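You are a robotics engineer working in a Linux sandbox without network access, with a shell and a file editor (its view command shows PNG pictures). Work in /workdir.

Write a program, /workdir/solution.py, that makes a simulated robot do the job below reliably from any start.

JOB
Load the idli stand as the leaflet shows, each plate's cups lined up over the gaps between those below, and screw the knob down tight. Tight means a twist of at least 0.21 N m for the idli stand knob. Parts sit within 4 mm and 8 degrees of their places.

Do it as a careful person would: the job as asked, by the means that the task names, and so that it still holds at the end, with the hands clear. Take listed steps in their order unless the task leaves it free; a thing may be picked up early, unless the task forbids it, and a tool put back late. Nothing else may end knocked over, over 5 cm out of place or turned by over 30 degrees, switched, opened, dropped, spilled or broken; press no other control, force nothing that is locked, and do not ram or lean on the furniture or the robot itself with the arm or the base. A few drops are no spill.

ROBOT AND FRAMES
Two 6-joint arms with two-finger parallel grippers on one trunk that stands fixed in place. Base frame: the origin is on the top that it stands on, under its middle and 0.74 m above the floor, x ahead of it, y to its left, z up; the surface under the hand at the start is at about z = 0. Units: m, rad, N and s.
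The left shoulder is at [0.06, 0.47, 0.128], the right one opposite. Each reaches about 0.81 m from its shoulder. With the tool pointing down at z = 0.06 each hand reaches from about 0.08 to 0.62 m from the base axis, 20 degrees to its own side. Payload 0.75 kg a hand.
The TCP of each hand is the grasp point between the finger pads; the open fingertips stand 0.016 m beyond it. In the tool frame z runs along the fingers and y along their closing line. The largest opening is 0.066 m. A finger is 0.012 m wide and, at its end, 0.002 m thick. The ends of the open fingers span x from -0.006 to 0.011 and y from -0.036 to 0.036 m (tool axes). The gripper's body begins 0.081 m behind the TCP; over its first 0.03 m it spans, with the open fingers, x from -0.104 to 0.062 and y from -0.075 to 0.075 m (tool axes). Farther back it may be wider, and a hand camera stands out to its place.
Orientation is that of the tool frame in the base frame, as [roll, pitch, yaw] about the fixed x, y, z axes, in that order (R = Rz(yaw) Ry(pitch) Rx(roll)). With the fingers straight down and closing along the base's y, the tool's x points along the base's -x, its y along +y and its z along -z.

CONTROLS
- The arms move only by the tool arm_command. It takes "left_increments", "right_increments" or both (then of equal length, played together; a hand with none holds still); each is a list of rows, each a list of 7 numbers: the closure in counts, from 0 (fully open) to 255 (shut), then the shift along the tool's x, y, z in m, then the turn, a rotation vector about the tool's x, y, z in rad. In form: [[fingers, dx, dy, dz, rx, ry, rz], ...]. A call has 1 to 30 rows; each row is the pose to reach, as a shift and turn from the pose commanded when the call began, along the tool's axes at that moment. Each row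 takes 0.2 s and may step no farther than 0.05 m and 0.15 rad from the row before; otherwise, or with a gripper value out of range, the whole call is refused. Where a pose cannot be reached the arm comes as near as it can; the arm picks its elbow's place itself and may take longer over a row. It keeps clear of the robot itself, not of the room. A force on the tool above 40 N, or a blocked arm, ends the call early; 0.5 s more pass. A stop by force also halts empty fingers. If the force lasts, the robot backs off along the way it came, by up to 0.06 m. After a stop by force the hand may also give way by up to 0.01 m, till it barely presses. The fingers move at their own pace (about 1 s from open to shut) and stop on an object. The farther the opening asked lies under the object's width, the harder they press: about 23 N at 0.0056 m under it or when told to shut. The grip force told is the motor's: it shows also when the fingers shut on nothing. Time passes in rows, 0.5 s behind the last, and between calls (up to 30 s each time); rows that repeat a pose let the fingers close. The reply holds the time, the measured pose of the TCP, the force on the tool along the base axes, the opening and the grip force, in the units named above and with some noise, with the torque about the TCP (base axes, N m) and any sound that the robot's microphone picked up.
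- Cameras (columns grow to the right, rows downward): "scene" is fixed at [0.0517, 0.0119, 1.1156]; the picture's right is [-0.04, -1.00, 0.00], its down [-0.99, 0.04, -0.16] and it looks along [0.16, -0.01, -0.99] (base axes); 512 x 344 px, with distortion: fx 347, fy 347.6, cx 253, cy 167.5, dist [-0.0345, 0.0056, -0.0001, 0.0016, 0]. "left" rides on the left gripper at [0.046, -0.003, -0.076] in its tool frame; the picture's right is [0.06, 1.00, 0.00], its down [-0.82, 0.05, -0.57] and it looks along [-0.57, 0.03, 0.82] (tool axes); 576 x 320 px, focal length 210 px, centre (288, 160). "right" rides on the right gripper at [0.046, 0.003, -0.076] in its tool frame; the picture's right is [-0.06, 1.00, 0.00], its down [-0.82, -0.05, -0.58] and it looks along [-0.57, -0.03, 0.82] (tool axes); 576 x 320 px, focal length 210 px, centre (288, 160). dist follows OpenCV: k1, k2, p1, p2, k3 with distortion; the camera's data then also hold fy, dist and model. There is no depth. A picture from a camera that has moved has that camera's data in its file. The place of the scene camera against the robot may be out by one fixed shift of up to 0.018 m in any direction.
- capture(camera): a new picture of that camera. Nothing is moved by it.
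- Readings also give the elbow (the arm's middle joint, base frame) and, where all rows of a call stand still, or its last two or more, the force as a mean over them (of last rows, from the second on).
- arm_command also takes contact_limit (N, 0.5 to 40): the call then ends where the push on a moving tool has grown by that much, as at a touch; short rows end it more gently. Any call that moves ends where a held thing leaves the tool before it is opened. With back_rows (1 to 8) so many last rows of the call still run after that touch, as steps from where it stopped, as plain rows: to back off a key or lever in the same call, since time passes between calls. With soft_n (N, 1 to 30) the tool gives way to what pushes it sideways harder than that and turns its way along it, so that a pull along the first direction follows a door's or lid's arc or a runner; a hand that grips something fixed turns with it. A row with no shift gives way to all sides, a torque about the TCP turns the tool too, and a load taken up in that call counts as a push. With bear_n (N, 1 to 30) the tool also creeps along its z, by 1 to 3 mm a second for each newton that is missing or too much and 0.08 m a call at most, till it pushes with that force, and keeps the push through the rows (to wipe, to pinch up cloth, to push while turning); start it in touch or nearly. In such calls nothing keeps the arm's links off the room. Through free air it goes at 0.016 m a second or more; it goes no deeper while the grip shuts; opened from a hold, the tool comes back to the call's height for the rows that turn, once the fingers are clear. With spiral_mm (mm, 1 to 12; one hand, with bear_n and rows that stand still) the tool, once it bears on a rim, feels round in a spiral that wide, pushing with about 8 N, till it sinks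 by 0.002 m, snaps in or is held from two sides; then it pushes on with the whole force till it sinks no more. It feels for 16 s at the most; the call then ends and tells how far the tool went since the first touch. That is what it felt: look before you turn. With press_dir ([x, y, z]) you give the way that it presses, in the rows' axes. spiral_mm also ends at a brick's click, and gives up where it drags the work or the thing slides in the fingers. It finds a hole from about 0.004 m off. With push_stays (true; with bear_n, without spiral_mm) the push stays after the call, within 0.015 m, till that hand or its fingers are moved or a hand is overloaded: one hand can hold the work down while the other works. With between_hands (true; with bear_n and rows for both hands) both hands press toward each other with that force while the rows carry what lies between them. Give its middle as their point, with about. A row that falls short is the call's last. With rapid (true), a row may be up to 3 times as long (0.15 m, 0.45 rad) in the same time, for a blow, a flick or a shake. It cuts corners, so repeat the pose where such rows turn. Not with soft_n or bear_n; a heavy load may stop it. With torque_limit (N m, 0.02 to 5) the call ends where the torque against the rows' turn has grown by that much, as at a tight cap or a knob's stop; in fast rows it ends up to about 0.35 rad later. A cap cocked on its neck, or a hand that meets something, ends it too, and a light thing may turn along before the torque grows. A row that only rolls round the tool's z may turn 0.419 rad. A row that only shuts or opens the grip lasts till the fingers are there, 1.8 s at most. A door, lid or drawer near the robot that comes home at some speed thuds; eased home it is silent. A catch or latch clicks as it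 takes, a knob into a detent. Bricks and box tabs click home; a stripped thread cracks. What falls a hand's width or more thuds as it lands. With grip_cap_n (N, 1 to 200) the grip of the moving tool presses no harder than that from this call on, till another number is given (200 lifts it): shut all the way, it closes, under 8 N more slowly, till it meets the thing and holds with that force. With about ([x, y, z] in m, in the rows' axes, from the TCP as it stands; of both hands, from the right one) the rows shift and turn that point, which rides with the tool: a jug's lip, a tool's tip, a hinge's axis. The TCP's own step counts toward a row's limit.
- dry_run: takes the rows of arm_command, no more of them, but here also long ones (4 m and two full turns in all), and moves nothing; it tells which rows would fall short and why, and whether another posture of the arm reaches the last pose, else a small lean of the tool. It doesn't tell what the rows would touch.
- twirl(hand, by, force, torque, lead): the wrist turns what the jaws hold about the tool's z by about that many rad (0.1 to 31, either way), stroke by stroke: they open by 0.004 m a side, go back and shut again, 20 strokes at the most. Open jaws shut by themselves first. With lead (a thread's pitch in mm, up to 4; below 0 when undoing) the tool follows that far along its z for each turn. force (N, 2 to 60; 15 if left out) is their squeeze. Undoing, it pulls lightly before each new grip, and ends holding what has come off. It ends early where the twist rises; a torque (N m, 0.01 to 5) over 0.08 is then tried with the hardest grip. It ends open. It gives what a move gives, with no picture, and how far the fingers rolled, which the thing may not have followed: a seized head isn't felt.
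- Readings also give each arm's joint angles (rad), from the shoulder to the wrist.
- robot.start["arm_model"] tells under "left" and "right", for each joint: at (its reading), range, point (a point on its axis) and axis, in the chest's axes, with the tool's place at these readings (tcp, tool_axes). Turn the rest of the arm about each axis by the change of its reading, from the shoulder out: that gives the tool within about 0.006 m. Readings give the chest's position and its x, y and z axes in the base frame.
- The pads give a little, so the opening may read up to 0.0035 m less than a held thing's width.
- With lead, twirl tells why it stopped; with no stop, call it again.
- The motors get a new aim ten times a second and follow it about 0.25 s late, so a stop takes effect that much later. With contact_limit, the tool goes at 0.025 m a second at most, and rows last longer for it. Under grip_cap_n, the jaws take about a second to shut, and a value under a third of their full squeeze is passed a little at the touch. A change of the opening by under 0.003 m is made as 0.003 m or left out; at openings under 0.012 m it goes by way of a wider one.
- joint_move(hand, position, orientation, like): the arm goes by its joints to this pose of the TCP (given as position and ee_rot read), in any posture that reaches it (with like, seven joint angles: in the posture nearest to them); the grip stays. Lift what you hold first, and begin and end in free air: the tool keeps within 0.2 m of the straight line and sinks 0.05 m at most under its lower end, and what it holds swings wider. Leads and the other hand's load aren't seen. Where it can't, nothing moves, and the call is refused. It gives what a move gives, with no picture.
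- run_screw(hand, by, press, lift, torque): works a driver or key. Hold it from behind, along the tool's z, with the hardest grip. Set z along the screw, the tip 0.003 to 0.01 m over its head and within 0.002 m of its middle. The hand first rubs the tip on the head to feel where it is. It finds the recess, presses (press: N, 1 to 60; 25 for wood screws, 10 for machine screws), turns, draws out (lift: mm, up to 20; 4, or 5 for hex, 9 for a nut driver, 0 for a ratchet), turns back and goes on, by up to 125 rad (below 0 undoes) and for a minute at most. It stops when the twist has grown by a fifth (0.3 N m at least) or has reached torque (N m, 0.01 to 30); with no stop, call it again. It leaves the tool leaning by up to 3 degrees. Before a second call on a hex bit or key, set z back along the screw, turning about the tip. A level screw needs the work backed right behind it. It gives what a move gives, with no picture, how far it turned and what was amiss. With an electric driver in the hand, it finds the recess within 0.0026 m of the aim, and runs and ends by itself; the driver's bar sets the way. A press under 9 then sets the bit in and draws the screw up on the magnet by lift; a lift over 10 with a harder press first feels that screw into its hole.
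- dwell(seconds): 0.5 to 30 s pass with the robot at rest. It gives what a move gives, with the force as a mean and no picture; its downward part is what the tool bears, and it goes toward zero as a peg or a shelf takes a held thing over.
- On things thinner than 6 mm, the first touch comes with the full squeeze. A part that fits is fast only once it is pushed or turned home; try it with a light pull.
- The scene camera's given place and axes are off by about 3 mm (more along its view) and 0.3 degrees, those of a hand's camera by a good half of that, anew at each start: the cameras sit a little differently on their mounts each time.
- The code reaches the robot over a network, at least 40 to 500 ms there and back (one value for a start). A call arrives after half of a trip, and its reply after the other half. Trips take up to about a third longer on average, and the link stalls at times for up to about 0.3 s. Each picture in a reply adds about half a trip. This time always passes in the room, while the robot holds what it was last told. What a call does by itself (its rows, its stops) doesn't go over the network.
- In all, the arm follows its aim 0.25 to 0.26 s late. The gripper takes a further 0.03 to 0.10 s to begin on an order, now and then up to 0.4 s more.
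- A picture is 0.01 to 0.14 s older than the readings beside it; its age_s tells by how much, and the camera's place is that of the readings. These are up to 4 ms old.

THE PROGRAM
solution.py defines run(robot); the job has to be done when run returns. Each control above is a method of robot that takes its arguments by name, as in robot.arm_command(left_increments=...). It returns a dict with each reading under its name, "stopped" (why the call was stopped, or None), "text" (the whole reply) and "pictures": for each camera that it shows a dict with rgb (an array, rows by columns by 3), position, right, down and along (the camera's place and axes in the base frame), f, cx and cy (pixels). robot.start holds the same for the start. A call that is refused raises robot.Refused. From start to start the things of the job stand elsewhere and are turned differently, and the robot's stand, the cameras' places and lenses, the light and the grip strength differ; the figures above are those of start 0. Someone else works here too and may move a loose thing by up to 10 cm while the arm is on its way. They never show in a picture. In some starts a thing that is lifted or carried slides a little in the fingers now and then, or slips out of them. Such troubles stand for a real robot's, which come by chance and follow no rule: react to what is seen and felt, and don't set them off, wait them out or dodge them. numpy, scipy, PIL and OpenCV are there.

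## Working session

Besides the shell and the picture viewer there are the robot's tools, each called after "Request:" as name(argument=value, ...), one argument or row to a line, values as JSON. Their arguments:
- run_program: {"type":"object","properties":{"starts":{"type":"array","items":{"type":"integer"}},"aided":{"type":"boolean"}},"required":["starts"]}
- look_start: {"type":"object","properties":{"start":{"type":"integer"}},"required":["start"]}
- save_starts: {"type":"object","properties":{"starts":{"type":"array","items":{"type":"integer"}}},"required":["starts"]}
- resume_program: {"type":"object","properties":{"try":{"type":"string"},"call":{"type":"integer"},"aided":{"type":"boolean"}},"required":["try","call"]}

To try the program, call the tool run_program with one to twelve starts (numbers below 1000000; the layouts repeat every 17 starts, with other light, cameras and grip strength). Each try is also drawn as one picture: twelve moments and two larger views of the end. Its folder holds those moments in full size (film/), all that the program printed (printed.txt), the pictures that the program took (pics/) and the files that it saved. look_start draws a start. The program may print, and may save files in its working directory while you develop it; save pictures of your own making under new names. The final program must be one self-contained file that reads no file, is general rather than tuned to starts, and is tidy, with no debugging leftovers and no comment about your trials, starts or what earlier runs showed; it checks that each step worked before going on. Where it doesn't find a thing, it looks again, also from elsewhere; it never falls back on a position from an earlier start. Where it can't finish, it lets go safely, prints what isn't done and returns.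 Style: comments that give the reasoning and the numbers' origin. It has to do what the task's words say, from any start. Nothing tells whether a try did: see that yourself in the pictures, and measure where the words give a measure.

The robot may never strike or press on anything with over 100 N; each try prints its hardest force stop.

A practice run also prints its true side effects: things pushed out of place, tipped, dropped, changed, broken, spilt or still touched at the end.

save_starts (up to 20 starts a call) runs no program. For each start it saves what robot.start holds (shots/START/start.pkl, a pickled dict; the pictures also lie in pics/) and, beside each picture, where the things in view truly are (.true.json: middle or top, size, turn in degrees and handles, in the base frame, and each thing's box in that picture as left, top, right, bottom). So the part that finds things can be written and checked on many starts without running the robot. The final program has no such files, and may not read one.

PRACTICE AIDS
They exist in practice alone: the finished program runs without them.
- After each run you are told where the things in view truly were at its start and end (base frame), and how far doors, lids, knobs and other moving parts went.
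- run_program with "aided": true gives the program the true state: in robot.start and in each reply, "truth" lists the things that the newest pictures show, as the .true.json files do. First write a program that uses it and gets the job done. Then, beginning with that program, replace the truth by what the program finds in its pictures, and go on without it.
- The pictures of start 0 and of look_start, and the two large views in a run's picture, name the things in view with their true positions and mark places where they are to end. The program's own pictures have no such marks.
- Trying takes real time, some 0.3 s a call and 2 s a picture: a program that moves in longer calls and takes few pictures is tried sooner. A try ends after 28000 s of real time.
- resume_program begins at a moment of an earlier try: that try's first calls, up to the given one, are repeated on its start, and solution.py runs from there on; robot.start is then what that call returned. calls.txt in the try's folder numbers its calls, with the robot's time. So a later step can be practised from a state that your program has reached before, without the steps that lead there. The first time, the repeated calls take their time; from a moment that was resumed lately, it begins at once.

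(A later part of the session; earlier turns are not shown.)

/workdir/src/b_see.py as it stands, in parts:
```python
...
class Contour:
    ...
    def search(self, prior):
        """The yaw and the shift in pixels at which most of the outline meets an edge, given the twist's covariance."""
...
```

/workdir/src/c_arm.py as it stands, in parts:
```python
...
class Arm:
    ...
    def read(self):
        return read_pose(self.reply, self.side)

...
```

```bash
cd /workdir && n=$(grep -n "SCREW" runs/033_start93/trace.txt | head -1 | cut -d: -f1); sed -n "$((n-32)),$((n+45))p" runs/033_start93/trace.txt | cut -c1-260
```

```text
[587 933]   step r z 34.6 miss [-0.34  0.38 -1.05] [0.08 0.02 0.2 ] F [0.9 3.5 6.1] w 45.9 
[588 933]  look r dtool [ 0.03  0.09 -0.31] seen kn96 missed 
[589 935]   step r z 28.6 miss [-0.9   0.75 -0.41] [-0.18  0.39  0.03] F [-0.5  2.4  5.7] w 45.9 
[590 936]   step r z 25.1 miss [ 1.78  0.89 -0.65] [-0.   -0.31 -0.45] F [0.9 4.1 5.3] w 45.9 
[591 938]   step r z 22.6 miss [ 0.78  0.05 -0.88] [-0.06 -0.05  0.02] F [-1.8 -6.8  2.3] w 45.9 
[592 939]  fingers r 0.000 w 29.7 f 32.4
[593 941]   step r z 33.5 miss [-0.24 -0.28 -5.29] [-0.51  0.13  0.29] F [ 0.5  3.3 -7.1] w 29.4 <knob [0.152, -0.002] z0.006 y-42.0 t1>
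[594 942]  move r [152.14  -2.34  53.47] miss [ 0.21 -0.68 -5.61] q [1.36 0.7  1.25 0.03 1.2  0.07] <knob [0.152, -0.003] z0.026 y-42.0 t1>
[595 942]  look r dtool [0. 0. 0.] seen  missed 
[595 942]  grip knob d [ 1.51  1.3  -0.78] [-0.  0.  0.] support 1.00 n 35 in tool [-1.01 -0.92 22.18] axis [ 0.  0. -1.] w 29.4 tilt 0.4 <knob [0.152, -0.003] z0.026 y-42.0 t1>
[596 946]  move r [152.36  -3.03 210.  ] miss [ 0.83 -0.17 -1.33] q [1.36 0.62 0.83 0.03 1.7  0.07] <knob [0.153, -0.003] z0.186 y-42.0 t1>
[596 946] THREAD 9
[597 950]  move r [ 279.3  -145.15  210.  ] miss [ 0.26  2.52 -0.05] q [ 0.97  0.3   1.29  0.03  1.54 -0.06] <knob [0.279, -0.142] z0.188 y-57.0 t0>
[598 950]  look r dtool [-0.    0.01 -0.06] seen pl*71 missed 
[598 950]  grip knob d [-0.01  0.53 -1.73] [ 0.  0. -0.] support 1.00 n 39 in tool [-1.55 -0.92 23.84] axis [ 0.  0. -1.] w 29.7 tilt 0.2 <knob [0.279, -0.142] z0.188 y-57.0 t0>
[599 950]  watch l dtool [-0.03 -0.09 -0.03] seen pl*86(1.8) missed 
[600 953]  move r [333.89 -50.39 210.  ] miss [ 0.6  -0.16 -4.05] q [ 0.98  0.73  0.66  0.04  1.75 -0.04] <knob [0.334, -0.05] z0.184 y-57.0 t1>
[601 954]   step r z 199.8 miss [ 1.44  1.8  -5.28] [-0.08  0.14  0.05] F [16.1 22.6  8. ] w 29.7 <knob [0.335, -0.048] z0.173 y-57.0 t0>
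[602 954]  look r dtool [ 0.01  0.15 -0.41] seen pl*50 co*69 missed 
[602 954]  grip knob d [-0.01  0.55 -0.45] [ 0. -0.  0.] support 1.00 n 39 in tool [-2.21 -0.96 23.97] axis [ 0.  0. -1.] w 29.7 tilt 0.2 <knob [0.335, -0.048] z0.173 y-57.0 t0>
[603 956]   step r z 195.0 miss [ 0.98  1.09 -4.11] [-0.3   0.26  0.07] F [16.4 23.5  8.7] w 29.7 <knob [0.334, -0.05] z0.169 y-57.0 t1>
[604 957]   step r z 191.0 miss [ 0.6   0.87 -2.31] [-0.21  0.2   0.09] F [15.8 22.6  7.8] w 29.7 <knob [0.333, -0.05] z0.167 y-57.0 t1>
[605 957]  look r dtool [ 0.    0.05 -0.23] seen pl*55 missed 
[605 957]  grip knob d [-0.01  0.25 -0.5 ] [-0. -0. -0.] support 1.00 n 39 in tool [-2.53 -0.97 24.3 ] axis [ 0.  0. -1.] w 29.7 tilt 0.3 <knob [0.333, -0.05] z0.167 y-57.0 t1>
[606 959]   step r z 189.3 miss [-1.1   0.81 -0.65] [ 0.14 -0.02 -0.39] F [ 8.5 13.8  0.6] w 29.7 <knob [0.331, -0.051] z0.167 y-58.0 t0>
[607 960]   step r z 189.3 miss [-0.82  1.14  4.35] [ 0.47 -0.21  0.11] F [-2.5 -2.9 -8.9] w 29.7 <knob [0.332, -0.05] z0.172 y-57.0 t0>
[608 962]   step r z 189.3 miss [ 0.29  0.31 -1.56] [-0.17  0.17 -0.01] F [0.1 1.1 4.3] w 29.7 <knob [0.333, -0.051] z0.167 y-57.0 t0>
[609 963]   step r z 189.3 miss [-0.29 -1.   -0.04] [0.08 0.03 0.01] F [13.3 21.1  5.2] w 29.7 <knob [0.332, -0.052] z0.168 y-57.0 t0>
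[610 964]   step r z 189.3 miss [-0.1  -0.09 -0.64] [ 0.22 -0.06  0.19] F [0.3 0.3 3.6] w 29.4 <knob [0.333, -0.052] z0.168 y-57.0 t0>
[611 966]   step r z 186.3 miss [0.4  0.7  0.64] [0.12 0.   0.24] F [-4.6 -7.7  0.2] w 29.4 <knob [0.333, -0.051] z0.166 y-57.0 t0>
[612 967]   step r z 184.3 miss [ 0.12 -0.11  0.15] [ 0.12 -0.    0.26] F [14.9 22.3  5.8] w 29.4 <knob [0.333, -0.052] z0.163 y-57.0 t0>
[613 969]   step r z 181.8 miss [0.02 0.08 0.95] [ 0.22 -0.06  0.28] F [14.4 22.2  6.4] w 29.4 <knob [0.333, -0.051] z0.161 y-57.0 t0>
[613 969] SCREW
[615 971]  roll 0.40 None [333.  -51.1 182. ] [1.9 3.2 0.8] T 0.01 w 0.0294 q5 0.347 aim 0.354 st [0.334, -0.05] y-91 | pl 0.017 y-180 | pl 0.049 y-135 | pl 0.081 y-180 | pl 0.113 y45 | co 0.14 y164 | kn 0.16 y-79 t1
[616 973]  roll 0.40 None [332.7 -51.3 182.1] [ 8.4 10.1  6. ] T 0.03 w 0.0294 q5 0.75 aim 0.754 st [0.334, -0.05] y-91 | pl 0.017 y-180 | pl 0.049 y-135 | pl 0.081 y-180 | pl 0.113 y45 | co 0.14 y164 | kn 0.16 y-102 t2
[617 974]  roll 0.40 None [332.5 -50.7 182.2] [5.2 6.8 4.4] T 0.03 w 0.0294 q5 1.147 aim 1.154 st [0.334, -0.05] y-91 | pl 0.017 y-180 | pl 0.049 y-135 | pl 0.081 y-180 | pl 0.113 y45 | co 0.14 y164 | kn 0.16 y-124 t2
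[618 976]  roll 0.40 None [332.7 -50.4 181.8] [1.6 2.6 1.1] T 0.0 w 0.0294 q5 1.548 aim 1.554 st [0.334, -0.05] y-91 | pl 0.017 y-180 | pl 0.049 y-135 | pl 0.081 y-180 | pl 0.113 y45 | co 0.14 y164 | kn 0.16 y-147 t2
[619 977]  roll 0.40 None [332.7 -50.3 182.3] [-2.7 -4.4 -3.4] T 0.04 w 0.0294 q5 1.948 aim 1.954 st [0.334, -0.05] y-91 | pl 0.017 y-180 | pl 0.049 y-135 | pl 0.081 y-180 | pl 0.113 y45 | co 0.14 y164 | kn 0.16 y-170 t2
[620 979]  roll 0.40 None [332.8 -50.1 182.4] [-1.  -2.  -1.7] T 0.04 w 0.0294 q5 2.346 aim 2.354 st [0.334, -0.05] y-91 | pl 0.017 y-180 | pl 0.049 y-135 | pl 0.081 y-180 | pl 0.113 y45 | co 0.14 y164 | kn 0.161 y167 t2
[622 982]  fingers r 0.050 w 50.5 f 0.0
[623 982]  look r dtool [0.03 0.04 0.17] seen pl*70(1.3) missed kn*0(1.3)
[623 982] STROKE twist 0.024 knob [335.96 -50.91 156.5 ] yaw 135.2
[625 987]  roll -4.71 None [331.5 -51.7 184.2] [ 1.2  1.3 -4.5] T -0.05 w 0.0505 q5 -2.354 aim -2.359 st [0.334, -0.05] y-91 | pl 0.017 y-180 | pl 0.049 y-135 | pl 0.081 y-180 | pl 0.113 y45 | co 0.14 y165
[626 987]  look r dtool [0.11 0.14 0.2 ] seen pl*74 missed kn*0
[627 987]  look r dtool [0.03 0.04 0.07] seen pl*75 missed kn*0
[627 987] MISHAP the knob is not where it was seen
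[627 987] RECOVER
[627 987] STATE plate* [335.5 -50.1 113.2] 45.1 | plate* [335.2 -50.3  49. ] 44.6 | plate* [335.7 -50.1  81.1] 0.4 | plate* [335.3 -50.9  16.7] 0.1 | stand [335.7 -50.3   0.1] 0.2 | knob* [335.7 -50.3 156.5] 89.9 | collar* [335.8 -50.2 139.7] 29.9 | spacer* [3
[627 987] TRUTH stand [0.334, -0.05] 0.0 y89.0 t0 | spacer [0.334, -0.05] 0.076 y38.0 t0 | plate [0.334, -0.05] 0.049 y45.0 t0 | spacer [0.334, -0.05] 0.012 y24.0 t0 | plate [0.334, -0.051] 0.017 y0.0 t0 | spacer [0.334, -0.051] 0.044 y36.0 t0 | plate [0.334, 
[628 989]  fingers l 0.066 w 65.9 f 0.0
[629 990]  fingers r 0.065 w 64.5 f 0.0
[630 992]  move r [332.1  -50.52 210.  ] miss [-0.51  1.54 -1.91] q [ 0.98  0.72  0.67  0.04  1.74 -2.36] 
[630 992] SURVEY 10
[632 1000]  move r [ 220. -370.  270.] miss [-2.25  0.75  3.69] q [ 0.48 -0.41  1.77  0.1   1.71 -0.79] 
[633 1005]  move l [200. 420. 300.] miss [-3.09  2.88  1.75] q [-0.31 -0.48  1.71 -0.06  1.89  0.05] 
[634 1005]  look l dtool [0. 0. 0.] seen  missed 
[635 1008]  move l [310. 420. 280.] miss [-0.67 -0.    0.62] q [-0.15  0.02  1.42 -0.1   1.95 -0.14] 
[636 1008]  look l dtool [0. 0. 0.] seen  missed 
[637 1012]  move l [300. 200. 280.] miss [ 0.09 -0.68 -0.36] q [-0.77  0.36  1.01 -0.18  1.99 -0.44] 
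[638 1012]  look l dtool [0. 0. 0.] seen  missed 
[639 1016]  move l [200. 200. 300.] miss [1.2  0.1  1.57] q [-1.07  0.02  1.32 -0.06  1.78 -0.18] 
[640 1016]  look l dtool [ 0.03 -0.06 -0.04] seen pl*78 missed kn*6
[641 1020]  move l [150. 200. 280.] miss [0.43 0.25 0.17] q [-1.28  0.11  1.33  0.02  1.95  0.33] 
[642 1020]  look l dtool [ 0.03 -0.03 -0.03] seen pl*74 missed 
[643 1024]  move l [250. 250. 260.] miss [0.53 0.41 2.92] q [-0.85 -0.21  1.69 -0.04  1.38 -0.05] 
[644 1024]  look l dtool [-0.02 -0.05 -0.02] seen pl*85 missed 
[645 1028]  move l [220. 370. 270.] miss [-1.83  0.67  2.75] q [-0.47 -0.42  1.78 -0.12  1.7   0.84] 
[646 1032]  move r [ 200. -420.  300.] miss [-2.83 -1.11  2.74] q [ 0.33 -0.48  1.7   0.03  1.9   0.  ] 
[647 1032]  look r dtool [0. 0. 0.] seen  missed 
[648 1035]  move r [ 310. -420.  280.] miss [-0.17  1.3   1.18] q [0.15 0.02 1.41 0.08 1.96 0.19] 
[649 1035]  look r dtool [0. 0. 0.] seen  missed 
[650 1040]  move r [ 300. -200.  280.] miss [-0.9   0.6  -0.28] q [0.77 0.36 1.   0.15 1.99 0.49] 
[651 1040]  look r dtool [0. 0. 0.] seen  missed 
[652 1043]  move r [ 200. -200.  300.] miss [0.24 0.63 2.19] q [1.08 0.03 1.31 0.03 1.8  0.23] 
[653 1043]  look r dtool [-0.04 -0.    0.05] seen pl*66 missed kn*0
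[654 1047]  move r [ 150. -200.  280.] miss [1.18 0.56 0.44] q [ 1.28  0.11  1.31 -0.04  1.96 -0.29] 
[655 1047]  look r dtool [0. 0. 0.] seen  missed 
[656 1052]  move r [ 250. -250.  260.] miss [-0.61 -0.71  3.57] q [ 0.86 -0.21  1.68  0.01  1.4   0.09] 
```

```bash
cd /workdir && cat > dev/t6.py <<'E'
import re,glob,numpy as np
num=r'[-\d.]+'
for f in sorted(glob.glob('runs/02[4-9]*/trace.txt')+glob.glob('runs/03*/trace.txt')):
    L=open(f).read().split('\n'); tool=None; out=[]; on=False; first=None
    for l in L:
        if 'TAKE 9' in l and 'knob' in l and 'lean 0' in l: on=True; out=[]
        if not on: continue
        m=re.search(r'step \w z (%s) miss \[(.*?)\]'%num,l)
        if m: tool=float(m[1])+float(m[2].split()[2])
        m=re.search(r'move \w \[(.*?)\] miss \[(.*?)\]',l)
        if m: tool=float(m[1].split()[2])+float(m[2].split()[2])
        m=re.search(r'grip knob .* in tool \[(.*?)\] axis .* w (%s) tilt .*<knob \[(.*?)\] z(%s)'%(num,num),l)
        if m:
            t=[float(x) for x in m[1].split()]; out.append('x%.1f z%.1f(%.1f)'%(t[0],t[2],tool-1e3*float(m[4]))); w=m[2]
        if 'SCREW' in l: first=1
        m=re.search(r'roll 0.40 None \[(.*?)\].*kn (%s)'%num,l)
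        if m and first:
            print(f[5:-10],'w',w if out else '',' '.join(out),'| roll z',m[1].split()[2],'kn',m[2]); on=False; first=None
E
python dev/t6.py
```

```text
026_start28 w 31.4 x-1.4 z20.7(21.9) x-1.1 z21.1(22.1) x-1.4 z20.9(22.0) x-1.4 z21.3(21.2) | roll z 178.1 kn 0.156
026_start29 w 29.1 x0.2 z21.0(20.9) x-1.8 z19.7(21.9) x-2.2 z19.9(20.5) x-2.0 z19.9(21.3) | roll z 177.1 kn 0.156
026_start34 w 29.4 x-0.8 z20.4(20.8) x-1.3 z20.6(21.9) x-1.5 z20.6(21.9) x-1.6 z20.9(21.5) | roll z 177.5 kn 0.156
026_start35 w 29.8 x-1.3 z20.9(20.9) x-2.4 z22.5(21.6) x-2.5 z22.4(21.2) x-2.2 z22.6(21.6) | roll z 177.8 kn 0.156
026_start36 w 30.0 x0.2 z22.4(22.6) x0.3 z22.7(23.1) x-0.1 z22.6(23.1) x-0.3 z22.8(22.6) | roll z 178.1 kn 0.156
026_start39 w 29.8 x-1.1 z21.7(22.8) x-1.4 z22.2(22.8) x-1.7 z22.6(23.2) x-1.9 z23.0(23.0) | roll z 179. kn 0.156
026_start41 w 29.2 x-0.6 z22.5(23.9) x-0.9 z23.3(24.2) x-1.7 z23.6(25.3) x-2.0 z24.1(24.0) x-2.4 z24.3(24.3) x-2.4 z24.5(23.7) | roll z 178.2 kn 0.156
026_start43 w 29.3 x-0.1 z21.7(22.2) x-0.2 z22.6(22.4) x-0.5 z23.0(21.9) x-0.6 z23.4(22.1) | roll z 177.8 kn 0.156
026_start44 w 29.1 x0.4 z22.7(22.0) x0.6 z23.5(23.1) x0.5 z23.7(22.2) x0.3 z23.9(22.7) | roll z 178. kn 0.156
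026_start45 w 31.3 x0.6 z22.0(21.3) x1.1 z22.1(22.3) x0.9 z21.9(22.5) x1.1 z21.9(22.1) | roll z 177.9 kn 0.156
029_start63 w 30.1 x-1.4 z22.0(21.8) x-1.5 z22.6(22.7) x-1.8 z23.0(22.5) x-2.0 z23.3(22.3) | roll z 177.7 kn 0.156
029_start65 w 29.3 x-0.1 z22.1(21.6) x-0.6 z22.7(23.1) x-1.0 z23.1(22.5) x-1.1 z23.2(22.2) | roll z 178.1 kn 0.156
029_start66 w 30.3 x-1.7 z21.9(31.9) x-2.0 z22.6(33.1) x-2.4 z23.0(32.8) x-2.6 z23.4(33.2) | roll z 178.3 kn 0.149
031_start60 w 31.2 x2.6 z21.6(21.6) x2.3 z22.0(21.5) x2.3 z21.9(22.2) x2.3 z22.0(21.5) | roll z 177.6 kn 0.156
031_start64 w 29.0 x0.1 z21.7(20.7) x0.1 z22.4(21.2) x-0.3 z22.5(20.9) x-0.4 z22.8(21.6) | roll z 177. kn 0.156
031_start66 w 29.6 x-1.1 z21.6(22.2) x-1.3 z22.2(22.7) x-1.5 z22.4(22.2) x-1.4 z22.3(22.2) | roll z 178.4 kn 0.156
031_start74 w 29.4 x-3.5 z21.4(21.3) x-4.7 z22.3(21.6) x-5.2 z22.4(22.0) x-5.6 z23.4(21.5) | roll z 177.4 kn 0.156
031_start76 w 30.9 x1.5 z21.5(20.6) x1.5 z22.3(21.2) x1.1 z22.8(21.6) x1.0 z23.1(21.4) | roll z 177.4 kn 0.156
031_start77 w 29.4 x-1.5 z22.1(22.5) x-2.0 z22.9(23.0) x-2.3 z23.3(22.8) x-2.4 z23.6(23.4) | roll z 178.7 kn 0.156
032_start75 w 31.5 x-1.3 z22.0(22.4) x-1.4 z22.8(23.5) x-1.8 z22.9(23.4) x-1.9 z23.1(22.9) | roll z 179. kn 0.156
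033_start85 w 29.5 x-1.2 z21.9(21.4) x-1.5 z22.9(22.6) x-1.6 z23.0(22.4) x-1.6 z23.0(22.4) | roll z 178.7 kn 0.156
033_start86 w 31.5 x0.8 z21.7(22.3) x0.7 z22.3(23.4) x0.4 z22.4(22.7) x0.3 z22.5(23.2) | roll z 179. kn 0.156
033_start87 w 29.4 x-2.5 z22.0(22.2) x-2.9 z22.7(23.1) x-3.2 z22.8(23.2) x-3.4 z23.0(22.9) | roll z 178.3 kn 0.156
033_start88 w 31.5 x1.0 z21.6(22.2) x0.9 z21.8(22.2) x0.6 z21.6(21.8) x0.6 z21.7(21.6) | roll z 178. kn 0.156
033_start89 w 31.2 x3.2 z20.8(20.6) x2.4 z22.8(21.0) x1.9 z23.1(20.3) x1.9 z23.4(21.0) x2.1 z23.1(20.9) x2.0 z23.1(20.5) | roll z 179.2 kn 0.158
033_start90 w 29.0 x-1.1 z23.0(22.9) x-1.4 z24.1(23.1) x-2.0 z24.8(23.2) x-2.2 z25.2(23.4) x-2.2 z25.3(23.2) x-2.1 z25.2(23.4) x-2.2 z25.4(23.6) x-2.2 z25.5(23.7) x-2.2 z25.4(23.3) x-2.2 z25.4(24.1) x-2.3 z25.4(24.2) x-2.4 z25.5(23.6) x-2.4 z25.5(23.5) x-2.3 z25.4(24.3) | roll z 181.9 kn 0.158
033_start91 w 29.1 x-0.3 z20.9(20.6) x-0.2 z21.2(22.7) x-0.3 z21.2(21.7) x-0.6 z21.4(21.8) | roll z 178. kn 0.156
033_start92 w 29.2 x-0.1 z22.4(22.2) x-0.3 z23.4(22.2) x-1.0 z23.8(22.3) x-1.1 z24.1(21.9) | roll z 177.6 kn 0.156
033_start93 w 29.7 x-1.0 z22.2(21.9) x-1.6 z23.8(21.9) x-2.2 z24.0(21.5) x-2.5 z24.3(21.7) | roll z 182. kn 0.16
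033_start94 w 29.3 x1.0 z22.5(22.5) x0.7 z23.3(22.5) x0.4 z23.5(22.3) x0.3 z23.5(22.7) | roll z 177.4 kn 0.156
033_start95 w 31.3 x-0.4 z21.7(22.4) x-0.4 z22.3(22.7) x-1.1 z23.0(22.7) x-1.2 z23.1(22.8) x-1.2 z23.1(22.8) x-1.2 z23.2(23.0) | roll z 178.8 kn 0.156
033_start96 w 30.2 x-1.7 z21.3(21.9) x-2.0 z22.4(22.3) x-4.2 z22.3(21.6) x-4.6 z23.2(21.8) | roll z 177.6 kn 0.156
```

```bash
cd /workdir && for f in runs/0{1,2,3}*/trace.txt; do case $f in *027_*|*028_*|*029_*|*030_*) continue;; esac; awk -v F=${f:5:14} '/TAKE|THREAD|SEAT|SET_DOWN|SCREW/{ph=$3" "$4" "$5" "$6; n=0} / move | step /{n++; last=$0} /MISHAP/ && /left the tool|no longer|does not lie/{print F, ph, "| moves since", n, "|", substr(last,1,70), "|", substr($0,index($0,"MISHAP")+7,50)}' $f; done | cut -c1-220; ls -d runs/0{1,2,3}*/ | wc -l
```

```text
020_start5/tra  | moves since 40 | [184 1108]   step l z 171.2 miss [ 1.01 -0.11  0.87] [-0.2  -0.38 -0.1 | the left arm stopped: stopped in row 6 (left hand)
022_start1/tra TAKE 6 left spacer | moves since 11 | [426 646]  move l [85.74 46.61 51.45] miss [ 0.31  2.5  -3.  ] q [-1.3 | the left arm stopped: stopped in row 7 (left hand)
023_start4/tra TAKE 3 right plate | moves since 10 | [196 348]  move r [ 405.26 -160.06   65.63] miss [-1.   -2.05 -8.27] q | the right arm stopped: stopped in row 7 (right han
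023_start8/tra TAKE 2 right spacer | moves since 9 | [175 297]  move r [ 249.45 -142.33   51.91] miss [-0.29 -2.34  0.34] q | the right arm stopped: stopped in row 6 (right han
025_start25/tr TAKE 0 right spacer | moves since 9 | [134 235]   step r z 32.1 miss [ 0.26 -0.29  2.11] [ 0.3  -1.03  0.35] | the right arm stopped: stopped in row 1 (right han
026_start29/tr TAKE 7 left plate | moves since 10 | [423 617]  move l [215.13 316.98  65.66] miss [2.01 0.89 0.73] q [-0.4 | the left arm stopped: stopped in row 5 (left hand)
026_start37/tr TAKE 2 left spacer | moves since 9 | [142 290]  move l [ 83.63 -12.05  50.68] miss [ 0.49  0.55 -4.93] q [- | the left arm stopped: stopped in row 10 (left hand
026_start43/tr TAKE 5 left plate | moves since 9 | [317 463]   step l z 45.6 miss [0.96 0.52 0.07] [ 0.11 -0.3  -0.21] F  | the left arm stopped: stopped in row 4 (left hand)
026_start44/tr TAKE 3 left plate | moves since 8 | [236 362]   step l z 45.3 miss [-0.74  0.94 -5.32] [ 0.5   0.7  -0.24] | the left arm stopped: stopped in row 4 (left hand)
031_start75/tr TAKE 9 right knob | moves since 9 | [733 1288]  move r [ 125.23 -127.34   53.55] miss [ 0.13 -1.35 -0.79]  | the right arm stopped: stopped in row 5 (right han
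031_start77/tr TAKE 4 left spacer | moves since 10 | [498 946]   step l z 31.5 miss [0.1  0.77 0.32] [-0.15  0.33 -0.1 ] F  | the left arm stopped: stopped in row 4 (left hand)
032_start75/tr TAKE 9 right knob | moves since 10 | [54 1477]  move r [ 199.86 -212.16   55.53] miss [-0.93  0.91  2.92] q | the right arm stopped: stopped in row 9 (right han
033_start91/tr TAKE 4 right spacer | moves since 10 | [357 508]   step r z 30.9 miss [ 0.48  1.79 -0.18] [ 0.28 -0.12  0.09] | the right arm stopped: stopped in row 4 (right han
033_start96/tr TAKE 1 right plate | moves since 9 | [150 289]  move r [ 359.45 -250.3    66.27] miss [ 0.58 -1.88 -2.16] q | the right arm stopped: stopped in row 6 (right han
033_start96/tr TAKE 7 left plate | moves since 9 | [501 823]  move l [382.07 345.46  65.65] miss [-2.94 -0.2  -0.78] q [- | the left arm stopped: stopped in row 4 (left hand)
033_start96/tr THREAD 7   | moves since 0 | [551 926]  move l [373.6  338.28 225.  ] miss [-1.5  -0.44 -0.25] q [- | the left arm stopped: stopped in row 19 (left hand
103
```

```bash
cd /workdir && n=$(grep -n "THREAD 9" runs/033_start90/trace.txt | head -1 | cut -d: -f1); sed -n "$((n)),$((n+115))p" runs/033_start90/trace.txt | grep -v " look " | cut -c1-200
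```

```text
[713 1055] THREAD 9
[714 1058]  move l [202.87 144.79 210.  ] miss [-1.67 -0.77  0.05] q [-1.16  0.19  1.45 -0.01  1.48  0.05] <knob [0.206, 0.14] z0.187 y0.0 t0>
[715 1058]  grip knob d [-0.19 -0.3  -1.03] [-0. -0.  0.] support 1.00 n 39 in tool [-1.42  0.4  24.09] axis [-0.01  0.   -1.  ] w 29.0 tilt 0.2 <knob [0.206, 0.14] z0.187 y0.0 t0>
[716 1058]  watch r dtool [ 0.01 -0.1   0.1 ] seen pl*76 missed 
[717 1061]  move l [244.88  43.38 210.  ] miss [-0.93  0.73 -2.39] q [-1.16  0.58  0.92 -0.01  1.62  0.04] <knob [0.248, 0.04] z0.184 y0.0 t0>
[718 1062]   step l z 200.1 miss [-0.34 -0.75 -3.9 ] [-0.05  0.17  0.04] F [ 2.4 -3.9  7.1] w 29.0 <knob [0.248, 0.039] z0.173 y0.0 t0>
[719 1062]  grip knob d [-0.5  -0.43 -0.61] [ 0. -0. -0.] support 1.00 n 40 in tool [-1.99  0.44 24.83] axis [-0.01  0.   -1.  ] w 29.0 tilt 0.2 <knob [0.248, 0.039] z0.173 y0.0 t0>
[720 1064]   step l z 195.8 miss [-0.75 -0.52 -3.48] [-0.03  0.24 -0.31] F [  8.7 -20.8   5.9] w 29.0 <knob [0.248, 0.039] z0.169 y0.0 t0>
[721 1065]   step l z 191.8 miss [-0.55 -0.63 -0.38] [-0.02  0.06 -0.19] F [  9.1 -19.2   5. ] w 29.0 <knob [0.248, 0.039] z0.168 y0.0 t0>
[722 1065]  grip knob d [-0.23 -0.06 -0.32] [-0. -0. -0.] support 1.00 n 40 in tool [-2.19  0.34 25.17] axis [-0.01  0.   -1.  ] w 29.0 tilt 0.1 <knob [0.248, 0.039] z0.168 y0.0 t0>
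[723 1066]   step l z 190.2 miss [-0.93 -0.8   0.84] [-0.06  0.17 -0.19] F [  8.2 -19.2   5.4] w 29.0 <knob [0.247, 0.039] z0.167 y0.0 t0>
[724 1068]   step l z 190.2 miss [-0.83 -0.7   0.84] [-0.06  0.17 -0.19] F [  6.4 -16.8   4.3] w 29.0 <knob [0.247, 0.039] z0.167 y0.0 t0>
[725 1069]   step l z 190.2 miss [-0.83 -0.6   0.84] [-0.11  0.15 -0.19] F [  7.4 -18.1   5.4] w 29.0 <knob [0.248, 0.039] z0.167 y0.0 t0>
[726 1070]   step l z 190.2 miss [-0.83 -0.61  0.03] [-0.11  0.15 -0.2 ] F [  8.  -17.4   5.8] w 29.0 <knob [0.248, 0.039] z0.167 y0.0 t0>
[727 1071]   step l z 190.2 miss [-0.74 -0.61 -0.37] [-0.11  0.15  0.03] F [  8.  -18.1   5.1] w 29.0 <knob [0.248, 0.039] z0.166 y0.0 t0>
[728 1072]   step l z 190.2 miss [-0.74 -0.41 -0.37] [-0.11  0.15  0.03] F [  7.  -17.1   4.3] w 29.0 <knob [0.248, 0.04] z0.166 y0.0 t0>
[729 1074]   step l z 190.2 miss [-0.64 -0.31 -0.27] [-0.16  0.25  0.09] F [  6.5 -15.3   3.6] w 29.0 <knob [0.248, 0.04] z0.166 y0.0 t0>
[730 1075]   step l z 187.2 miss [-0.74 -0.33  0.22] [-0.26  0.21  0.08] F [  7.7 -19.    5.9] w 29.0 <knob [0.248, 0.04] z0.164 y0.0 t0>
[731 1076]   step l z 185.2 miss [-0.45 -0.14  0.61] [-0.26  0.21  0.07] F [  7.5 -19.1   5.3] w 29.0 <knob [0.248, 0.04] z0.162 y0.0 t0>
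[732 1077]   step l z 182.7 miss [-0.34  0.05  3.01] [-0.34 -0.06  0.02] F [ 3.4 -6.2 -1.8] w 29.0 <knob [0.248, 0.04] z0.162 y0.0 t0>
[733 1079]   step l z 182.7 miss [-0.34  0.15  2.8 ] [-0.56 -0.14  0.02] F [0.6 0.5 9.4] w 29.0 <knob [0.248, 0.04] z0.162 y0.0 t1>
[734 1080]   step l z 182.7 miss [-0.34  0.15  2.8 ] [-0.56 -0.14  0.02] F [-6.4 14.  -1.1] w 29.0 <knob [0.248, 0.04] z0.162 y0.0 t1>
[735 1081]  move l [244.67  43.73 199.15] miss [-0.73  0.55 -1.92] q [-1.16  0.58  0.96 -0.01  1.59  0.04] <knob [0.248, 0.04] z0.174 y0.0 t0>
[736 1081]  grip knob d [ 0.02 -0.12 -0.1 ] [0. 0. 0.] support 1.00 n 40 in tool [-2.22  0.45 25.3 ] axis [-0.01  0.   -1.  ] w 29.0 tilt 0.3 <knob [0.248, 0.04] z0.174 y0.0 t0>
[737 1082]   step l z 196.3 miss [-0.21 -2.1   0.43] [-0.65 -0.05  0.04] F [-3.1  4.1  2.6] w 29.0 <knob [0.251, 0.038] z0.173 y0.0 t1>
[738 1084]   step l z 192.3 miss [-0.92 -0.16 -3.93] [0.11 0.36 0.03] F [-4.1  8.4 -1.6] w 29.0 <knob [0.25, 0.04] z0.165 y0.0 t0>
[739 1084]  grip knob d [0.13 0.09 0.08] [-0. -0.  0.] support 0.97 n 40 in tool [-2.06  0.45 25.23] axis [-0.01  0.   -1.  ] w 29.0 tilt 0.4 <knob [0.25, 0.04] z0.165 y0.0 t0>
[740 1085]   step l z 190.2 miss [-1.01 -0.12 -2.03] [0.11 0.36 0.03] F [-4.3 10.4 -3.8] w 29.0 <knob [0.25, 0.04] z0.164 y0.0 t0>
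[741 1086]   step l z 190.2 miss [-1.01 -0.12 -2.13] [0.11 0.36 0.03] F [-4.3  9.4 -3.2] w 29.0 <knob [0.25, 0.04] z0.164 y0.0 t0>
[742 1088]   step l z 190.2 miss [-0.91 -0.22 -2.13] [0.11 0.36 0.03] F [-3.7  8.9 -1.9] w 29.0 <knob [0.25, 0.04] z0.164 y0.0 t0>
[743 1089]   step l z 190.2 miss [-0.51  0.18 -2.02] [0.3  0.19 0.04] F [ 5.1 -8.9 -1.2] w 29.0 <knob [0.251, 0.04] z0.164 y0.0 t0>
[744 1090]   step l z 190.2 miss [-0.51  0.18 -1.72] [0.19 0.15 0.04] F [ 4.8 -8.5 -1.2] w 29.0 <knob [0.251, 0.04] z0.165 y0.0 t0>
[745 1091]   step l z 190.2 miss [-0.8   0.08 -1.42] [0.19 0.15 0.04] F [  4.  -10.8  -0.7] w 29.0 <knob [0.25, 0.04] z0.165 y0.0 t0>
[746 1092]   step l z 190.2 miss [-0.9   0.29 -1.02] [0.15 0.26 0.03] F [ 2.2 -4.9 -4.7] w 29.0 <knob [0.25, 0.04] z0.165 y0.0 t0>
[747 1094]   step l z 190.2 miss [-0.9   0.39 -0.73] [0.04 0.22 0.03] F [ 3.1 -9.4 -1.5] w 29.0 <knob [0.25, 0.04] z0.166 y0.0 t0>
[748 1095]   step l z 187.2 miss [-0.91  0.38  1.17] [0.04 0.22 0.03] F [  7.1 -18.4   6.1] w 29.0 <knob [0.25, 0.04] z0.165 y0.0 t0>
[749 1096]   step l z 185.2 miss [-0.21  0.08  2.95] [-0.12  0.16  0.03] F [  6.9 -17.    4.9] w 29.0 <knob [0.251, 0.04] z0.164 y0.0 t0>
[750 1097]   step l z 185.2 miss [-0.31 -0.74  0.43] [-0.38  0.06 -0.27] F [  8.2 -17.7   6.4] w 29.0 <knob [0.251, 0.039] z0.162 y0.0 t0>
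[751 1099]   step l z 182.7 miss [-0.41 -0.65  2.92] [-0.6  -0.02 -0.33] F [  9.1 -17.9   7.8] w 29.0 <knob [0.251, 0.039] z0.162 y0.0 t1>
[752 1100]   step l z 182.7 miss [-0.41 -0.65  2.72] [-0.6  -0.03  0.19] F [  5.6 -10.2  17.3] w 29.0 <knob [0.25, 0.039] z0.162 y0.0 t1>
[753 1101]   step l z 182.7 miss [-0.41 -0.55  2.82] [-0.6  -0.03  0.19] F [-5.7 13.   1.4] w 29.0 <knob [0.25, 0.039] z0.162 y0.0 t1>
[754 1102]  move l [247.2   43.55 199.21] miss [-1.1  -0.06 -3.61] q [-1.16  0.58  0.96 -0.01  1.58  0.04] <knob [0.25, 0.04] z0.172 y0.0 t0>
[755 1102]  grip knob d [-0.17 -0.06 -0.1 ] [-0. -0. -0.] support 1.00 n 40 in tool [-2.22  0.4  25.35] axis [-0.01  0.   -1.  ] w 29.0 tilt 0.4 <knob [0.25, 0.04] z0.172 y0.0 t0>
[756 1104]   step l z 196.3 miss [-0.3  -1.13 -3.61] [0.08 0.1  0.33] F [ 10.  -20.1   4.7] w 29.0 <knob [0.249, 0.041] z0.169 y0.0 t0>
[757 1105]   step l z 192.3 miss [-0.9  -0.85 -1.62] [ 0.04  0.22 -0.08] F [  7.8 -18.1   5.2] w 29.0 <knob [0.249, 0.041] z0.167 y0.0 t0>
[758 1105]  grip knob d [ 0.   -0.04 -0.12] [-0.  0.  0.] support 1.00 n 40 in tool [-2.23  0.43 25.47] axis [-0.01  0.   -1.  ] w 29.0 tilt 0.2 <knob [0.249, 0.041] z0.167 y0.0 t0>
[759 1106]   step l z 190.5 miss [-0.89 -0.64  0.47] [ 0.04  0.22 -0.2 ] F [  5.9 -15.4   4.5] w 29.0 <knob [0.249, 0.041] z0.167 y0.0 t0>
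[760 1108]   step l z 190.5 miss [-0.79 -0.64  0.17] [-0.01  0.2  -0.2 ] F [  6.7 -18.8   5.5] w 29.0 <knob [0.249, 0.041] z0.167 y0.0 t0>
[761 1109]   step l z 190.5 miss [-0.69 -0.44  0.17] [-0.01  0.2  -0.2 ] F [  6.6 -17.7   4.7] w 29.0 <knob [0.249, 0.041] z0.167 y0.0 t0>
[762 1110]   step l z 190.5 miss [ 0.2  -0.04 -0.04] [-0.01  0.21 -0.2 ] F [  6.7 -18.2   4.6] w 29.0 <knob [0.25, 0.042] z0.167 y0.0 t0>
[763 1111]   step l z 187.5 miss [ 0.39 -0.06  0.35] [-0.12  0.17 -0.21] F [  8.9 -17.8   4.2] w 29.0 <knob [0.25, 0.042] z0.164 y0.0 t0>
[764 1113]   step l z 185.5 miss [ 0.2  -0.36  1.74] [-0.23  0.12 -0.09] F [  7.7 -17.    5.2] w 29.0 <knob [0.25, 0.042] z0.163 y0.0 t0>
[765 1114]   step l z 185.5 miss [0.09 0.02 0.34] [-0.23  0.12 -0.1 ] F [  9.8 -18.5   5.9] w 29.0 <knob [0.25, 0.042] z0.162 y0.0 t0>
[766 1115]   step l z 183.0 miss [-0.01 -0.08  2.73] [-0.44  0.04  0.01] F [  8.8 -16.9   7.3] w 29.0 <knob [0.25, 0.042] z0.162 y0.0 t0>
[767 1116]   step l z 183.0 miss [-0.01  0.01  2.61] [-0.6  -0.02 -0.22] F [-0.3  3.9  9.3] w 29.0 <knob [0.25, 0.042] z0.162 y0.0 t1>
[768 1117]   step l z 183.0 miss [-0.   -0.19  2.61] [-0.67 -0.17 -0.22] F [ 5.3 -8.7 19.5] w 29.0 <knob [0.25, 0.042] z0.162 y0.0 t1>
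[769 1119]  move l [245.9   45.78 199.46] miss [-0.58 -1.28 -2.11] q [-1.16  0.58  0.96 -0.01  1.58  0.05] <knob [0.249, 0.041] z0.174 y0.0 t0>
[770 1119]  grip knob d [ 0.05 -0.    0.13] [-0.  0. -0.] support 1.00 n 40 in tool [-2.19  0.46 25.35] axis [-0.01  0.   -1.  ] w 29.0 tilt 0.2 <knob [0.249, 0.041] z0.174 y0.0 t0>
[771 1120]   step l z 196.3 miss [ 0.83 -1.57 -4.28] [-0.    0.33  0.03] F [  8.6 -17.6   3.9] w 29.0 <knob [0.248, 0.04] z0.168 y0.0 t0>
[772 1121]   step l z 192.3 miss [ 0.63 -1.09 -2.17] [0.21 0.41 0.03] F [  9.5 -19.7   5.7] w 29.0 <knob [0.248, 0.041] z0.166 y0.0 t0>
[773 1121]  grip knob d [-0.07  0.13 -0.  ] [-0. -0.  0.] support 1.00 n 40 in tool [-2.16  0.31 25.36] axis [-0.01  0.   -1.  ] w 29.0 tilt 0.5 <knob [0.248, 0.041] z0.166 y0.0 t0>
[774 1123]   step l z 190.3 miss [ 0.11 -0.71 -1.37] [0.1  0.37 0.03] F [  9.1 -19.9   5.2] w 29.0 <knob [0.247, 0.041] z0.165 y0.0 t0>
[775 1124]   step l z 187.3 miss [-0.99 -0.74 -0.99] [-0.14  0.22 -0.21] F [  9.3 -19.8   4.4] w 29.0 <knob [0.246, 0.041] z0.163 y0.0 t0>
[776 1125]   step l z 185.3 miss [-1.39 -0.15  0.4 ] [-0.27  0.23 -0.22] F [  9.5 -20.    5.7] w 29.0 <knob [0.246, 0.042] z0.162 y0.0 t0>
[777 1126]   step l z 182.8 miss [-1.38 -0.36  2.79] [-0.48 -0.03 -0.22] F [-1.3  4.1  8.7] w 29.0 <knob [0.246, 0.042] z0.162 y0.0 t1>
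[778 1128]   step l z 182.8 miss [-1.28 -0.46  2.69] [-0.48 -0.03 -0.22] F [ 1.6 -5.6 17.9] w 29.0 <knob [0.246, 0.041] z0.162 y0.0 t1>
[779 1129]   step l z 182.8 miss [-1.19 -0.45  2.69] [-0.5   0.02 -0.34] F [-2.7  1.6 12. ] w 29.0 <knob [0.246, 0.041] z0.162 y0.0 t1>
[780 1130]  move l [243.53  45.74 199.35] miss [-0.37 -2.06 -4.16] q [-1.16  0.58  0.97 -0.01  1.58  0.05] <knob [0.247, 0.04] z0.171 y0.0 t0>
[781 1130]  grip knob d [-0.19 -0.05 -0.08] [-0. -0. -0.] support 0.97 n 40 in tool [-2.34  0.24 25.45] axis [-0.01  0.   -1.  ] w 29.0 tilt 0.2 <knob [0.247, 0.04] z0.171 y0.0 t0>
[782 1132]   step l z 196.4 miss [ 0.77 -0.17 -0.23] [-0.01  0.33  0.22] F [ 2.3 -3.4 -3.9] w 29.0 <knob [0.247, 0.04] z0.172 y0.0 t0>
[783 1133]   step l z 192.4 miss [ 0.37 -1.6   0.24] [-0.27  0.22  0.2 ] F [  8.5 -15.3   5.6] w 29.0 <knob [0.246, 0.038] z0.169 y0.0 t0>
[784 1133]  grip knob d [-0.05 -0.03 -0.09] [-0.  0. -0.] support 1.00 n 40 in tool [-2.4   0.23 25.54] axis [-0.01  0.   -1.  ] w 29.0 tilt 0.4 <knob [0.246, 0.038] z0.169 y0.0 t0>
[785 1134]   step l z 190.5 miss [-0.21 -1.19 -1.44] [-0.15  0.21  0.2 ] F [  7.9 -16.9   5.5] w 29.0 <knob [0.246, 0.039] z0.165 y0.0 t0>
[786 1136]   step l z 190.5 miss [-0.61 -0.99 -1.63] [-0.06  0.3   0.2 ] F [  7.8 -15.9   4.1] w 29.0 <knob [0.245, 0.039] z0.165 y0.0 t0>
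[787 1137]   step l z 190.5 miss [-0.71 -0.89 -1.53] [-0.06  0.3   0.2 ] F [  5.8 -11.3   0.1] w 29.0 <knob [0.245, 0.039] z0.165 y0.0 t0>
[788 1138]   step l z 190.5 miss [-1.01 -0.79 -1.23] [-0.06  0.3   0.2 ] F [  5.9 -10.9  -1.2] w 29.0 <knob [0.245, 0.039] z0.165 y0.0 t0>
[789 1139]   step l z 190.5 miss [-1.4  -0.89 -1.03] [-0.06  0.3   0.2 ] F [ 4.9 -9.8 -1.1] w 29.0 <knob [0.245, 0.039] z0.166 y0.0 t0>
[790 1141]   step l z 190.5 miss [-2.   -0.3  -1.05] [-0.38  0.18  0.19] F [  7.4 -19.7   4.4] w 29.0 <knob [0.244, 0.04] z0.165 y0.0 t1>
[791 1142]   step l z 190.5 miss [-1.   -1.2  -1.53] [-0.02  0.2   0.2 ] F [-7.3 17.4 -7.3] w 29.0 <knob [0.245, 0.039] z0.165 y0.0 t0>
[792 1143]   step l z 190.5 miss [ 0.09 -0.99 -1.14] [-0.13  0.15  0.49] F [ 0.5 -3.3 -6.3] w 29.0 <knob [0.246, 0.039] z0.165 y0.0 t0>
[793 1144]   step l z 187.5 miss [-0.61 -0.21 -0.04] [-0.17  0.27  0.02] F [  7.4 -19.2   5.1] w 29.0 <knob [0.246, 0.04] z0.164 y0.0 t0>
[794 1146]   step l z 185.5 miss [-0.51 -0.32  1.04] [-0.36  0.13  0.01] F [  8.3 -17.    4.8] w 29.0 <knob [0.246, 0.04] z0.163 y0.0 t1>
[795 1147]   step l z 183.0 miss [-0.61 -0.03  2.54] [-0.39  0.06 -0.1 ] F [  6.  -10.4  17.8] w 29.0 <knob [0.245, 0.04] z0.162 y0.0 t1>
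[796 1148]   step l z 183.0 miss [-0.71 -0.14  2.52] [-0.61 -0.02 -0.11] F [-2.8 10.   4.7] w 29.0 <knob [0.245, 0.04] z0.161 y0.0 t1>
[797 1149]   step l z 183.0 miss [-0.71 -0.33  2.54] [-0.35 -0.05 -0.1 ] F [-3.5 11.6  4.3] w 29.0 <knob [0.245, 0.039] z0.162 y0.0 t1>
[798 1151]  move l [242.28  43.83 199.52] miss [-0.49 -1.04 -3.01] q [-1.17  0.57  0.97 -0.01  1.58  0.04] <knob [0.246, 0.039] z0.173 y0.0 t0>
[799 1151]  grip knob d [-0.09  0.05  0.04] [-0.  0. -0.] support 1.00 n 40 in tool [-2.44  0.13 25.5 ] axis [-0.01  0.   -1.  ] w 29.0 tilt 0.1 <knob [0.246, 0.039] z0.173 y0.0 t0>
[800 1152]   step l z 196.5 miss [-1.21 -0.63 -1.85] [ 0.13  0.14 -0.18] F [-7.6 16.8 -6.3] w 29.0 <knob [0.246, 0.037] z0.171 y0.0 t0>
[801 1153]   step l z 192.5 miss [-0.32 -2.05 -0.2 ] [-0.4   0.07 -0.19] F [  6.  -15.9   5.7] w 29.0 <knob [0.247, 0.036] z0.168 y0.0 t1>
[802 1153]  grip knob d [ 0.2  -0.02  0.1 ] [-0.  0.  0.] support 1.00 n 40 in tool [-2.28  0.28 25.41] axis [-0.01  0.   -1.  ] w 29.0 tilt 0.4 <knob [0.247, 0.036] z0.168 y0.0 t1>
[803 1155]   step l z 190.4 miss [-0.56 -0.74 -1.89] [-0.13  0.17 -0.09] F [  6.4 -18.7   5.6] w 29.0 <knob [0.247, 0.037] z0.164 y0.0 t0>
[804 1156]   step l z 190.4 miss [-0.75 -0.52  0.42] [-0.02  0.21 -0.08] F [-2.6  4.3 -8.1] w 29.0 <knob [0.247, 0.037] z0.167 y0.0 t0>
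[805 1157]   step l z 190.4 miss [-0.65 -0.62  0.92] [-0.13  0.17 -0.14] F [-2.4  3.6 -7.8] w 29.0 <knob [0.247, 0.037] z0.167 y0.0 t0>
[806 1159]   step l z 190.4 miss [-0.46 -0.41  1.32] [-0.13  0.17 -0.14] F [-1.6  1.  -5.6] w 29.0 <knob [0.247, 0.037] z0.168 y0.0 t0>
[807 1160]   step l z 187.4 miss [-0.76  0.14 -1.19] [-0.02  0.21 -0.09] F [  7.8 -19.4   5.1] w 29.0 <knob [0.247, 0.038] z0.162 y0.0 t0>
[808 1161]   step l z 185.4 miss [-0.66  0.14  1.01] [-0.02  0.21 -0.09] F [  3.3 -11.4   1.5] w 29.0 <knob [0.247, 0.038] z0.162 y0.0 t0>
[809 1162]   step l z 182.9 miss [-0.07 -0.56  2.68] [-0.34  0.09 -0.1 ] F [  5.3 -13.6   4.9] w 29.0 <knob [0.247, 0.037] z0.161 y0.0 t1>
[810 1164]   step l z 182.9 miss [-0.27 -0.67  1.78] [-0.34  0.09 -0.1 ] F [  7.  -16.1   4.9] w 29.0 <knob [0.247, 0.037] z0.161 y0.0 t1>
[811 1165]   step l z 182.9 miss [-0.27 -0.88  1.17] [-0.45  0.05 -0.1 ] F [  8.4 -16.7   5.7] w 29.0 <knob [0.247, 0.037] z0.16 y0.0 t1>
[811 1165] SCREW
[813 1167]  roll 0.40 None [243.5  40.7 181.9] [ 2.4 -5.   1.7] T 0.02 w 0.029 q5 -0.443 aim 0.445 st [0.248, 0.036] y-93 | pl 0.017 y-1 | pl 0.049 y-46 | pl 0.081 y0 | pl 0.113 y46 | co 0.14 y-147 | 
[814 1168]  roll 0.40 None [243.4  40.7 181.6] [ 4.5 -9.8  4.2] T 0.05 w 0.029 q5 -0.843 aim 0.845 st [0.248, 0.036] y-93 | pl 0.017 y-1 | pl 0.049 y-46 | pl 0.081 y0 | pl 0.113 y46 | co 0.14 y-147 | 
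[815 1170]  roll 0.40 None [243.2  40.8 181.4] [ 4.7 -8.8  5.6] T 0.05 w 0.029 q5 -1.243 aim 1.245 st [0.248, 0.036] y-93 | pl 0.017 y-1 | pl 0.049 y-46 | pl 0.081 y0 | pl 0.113 y46 | co 0.14 y-147 | 
```

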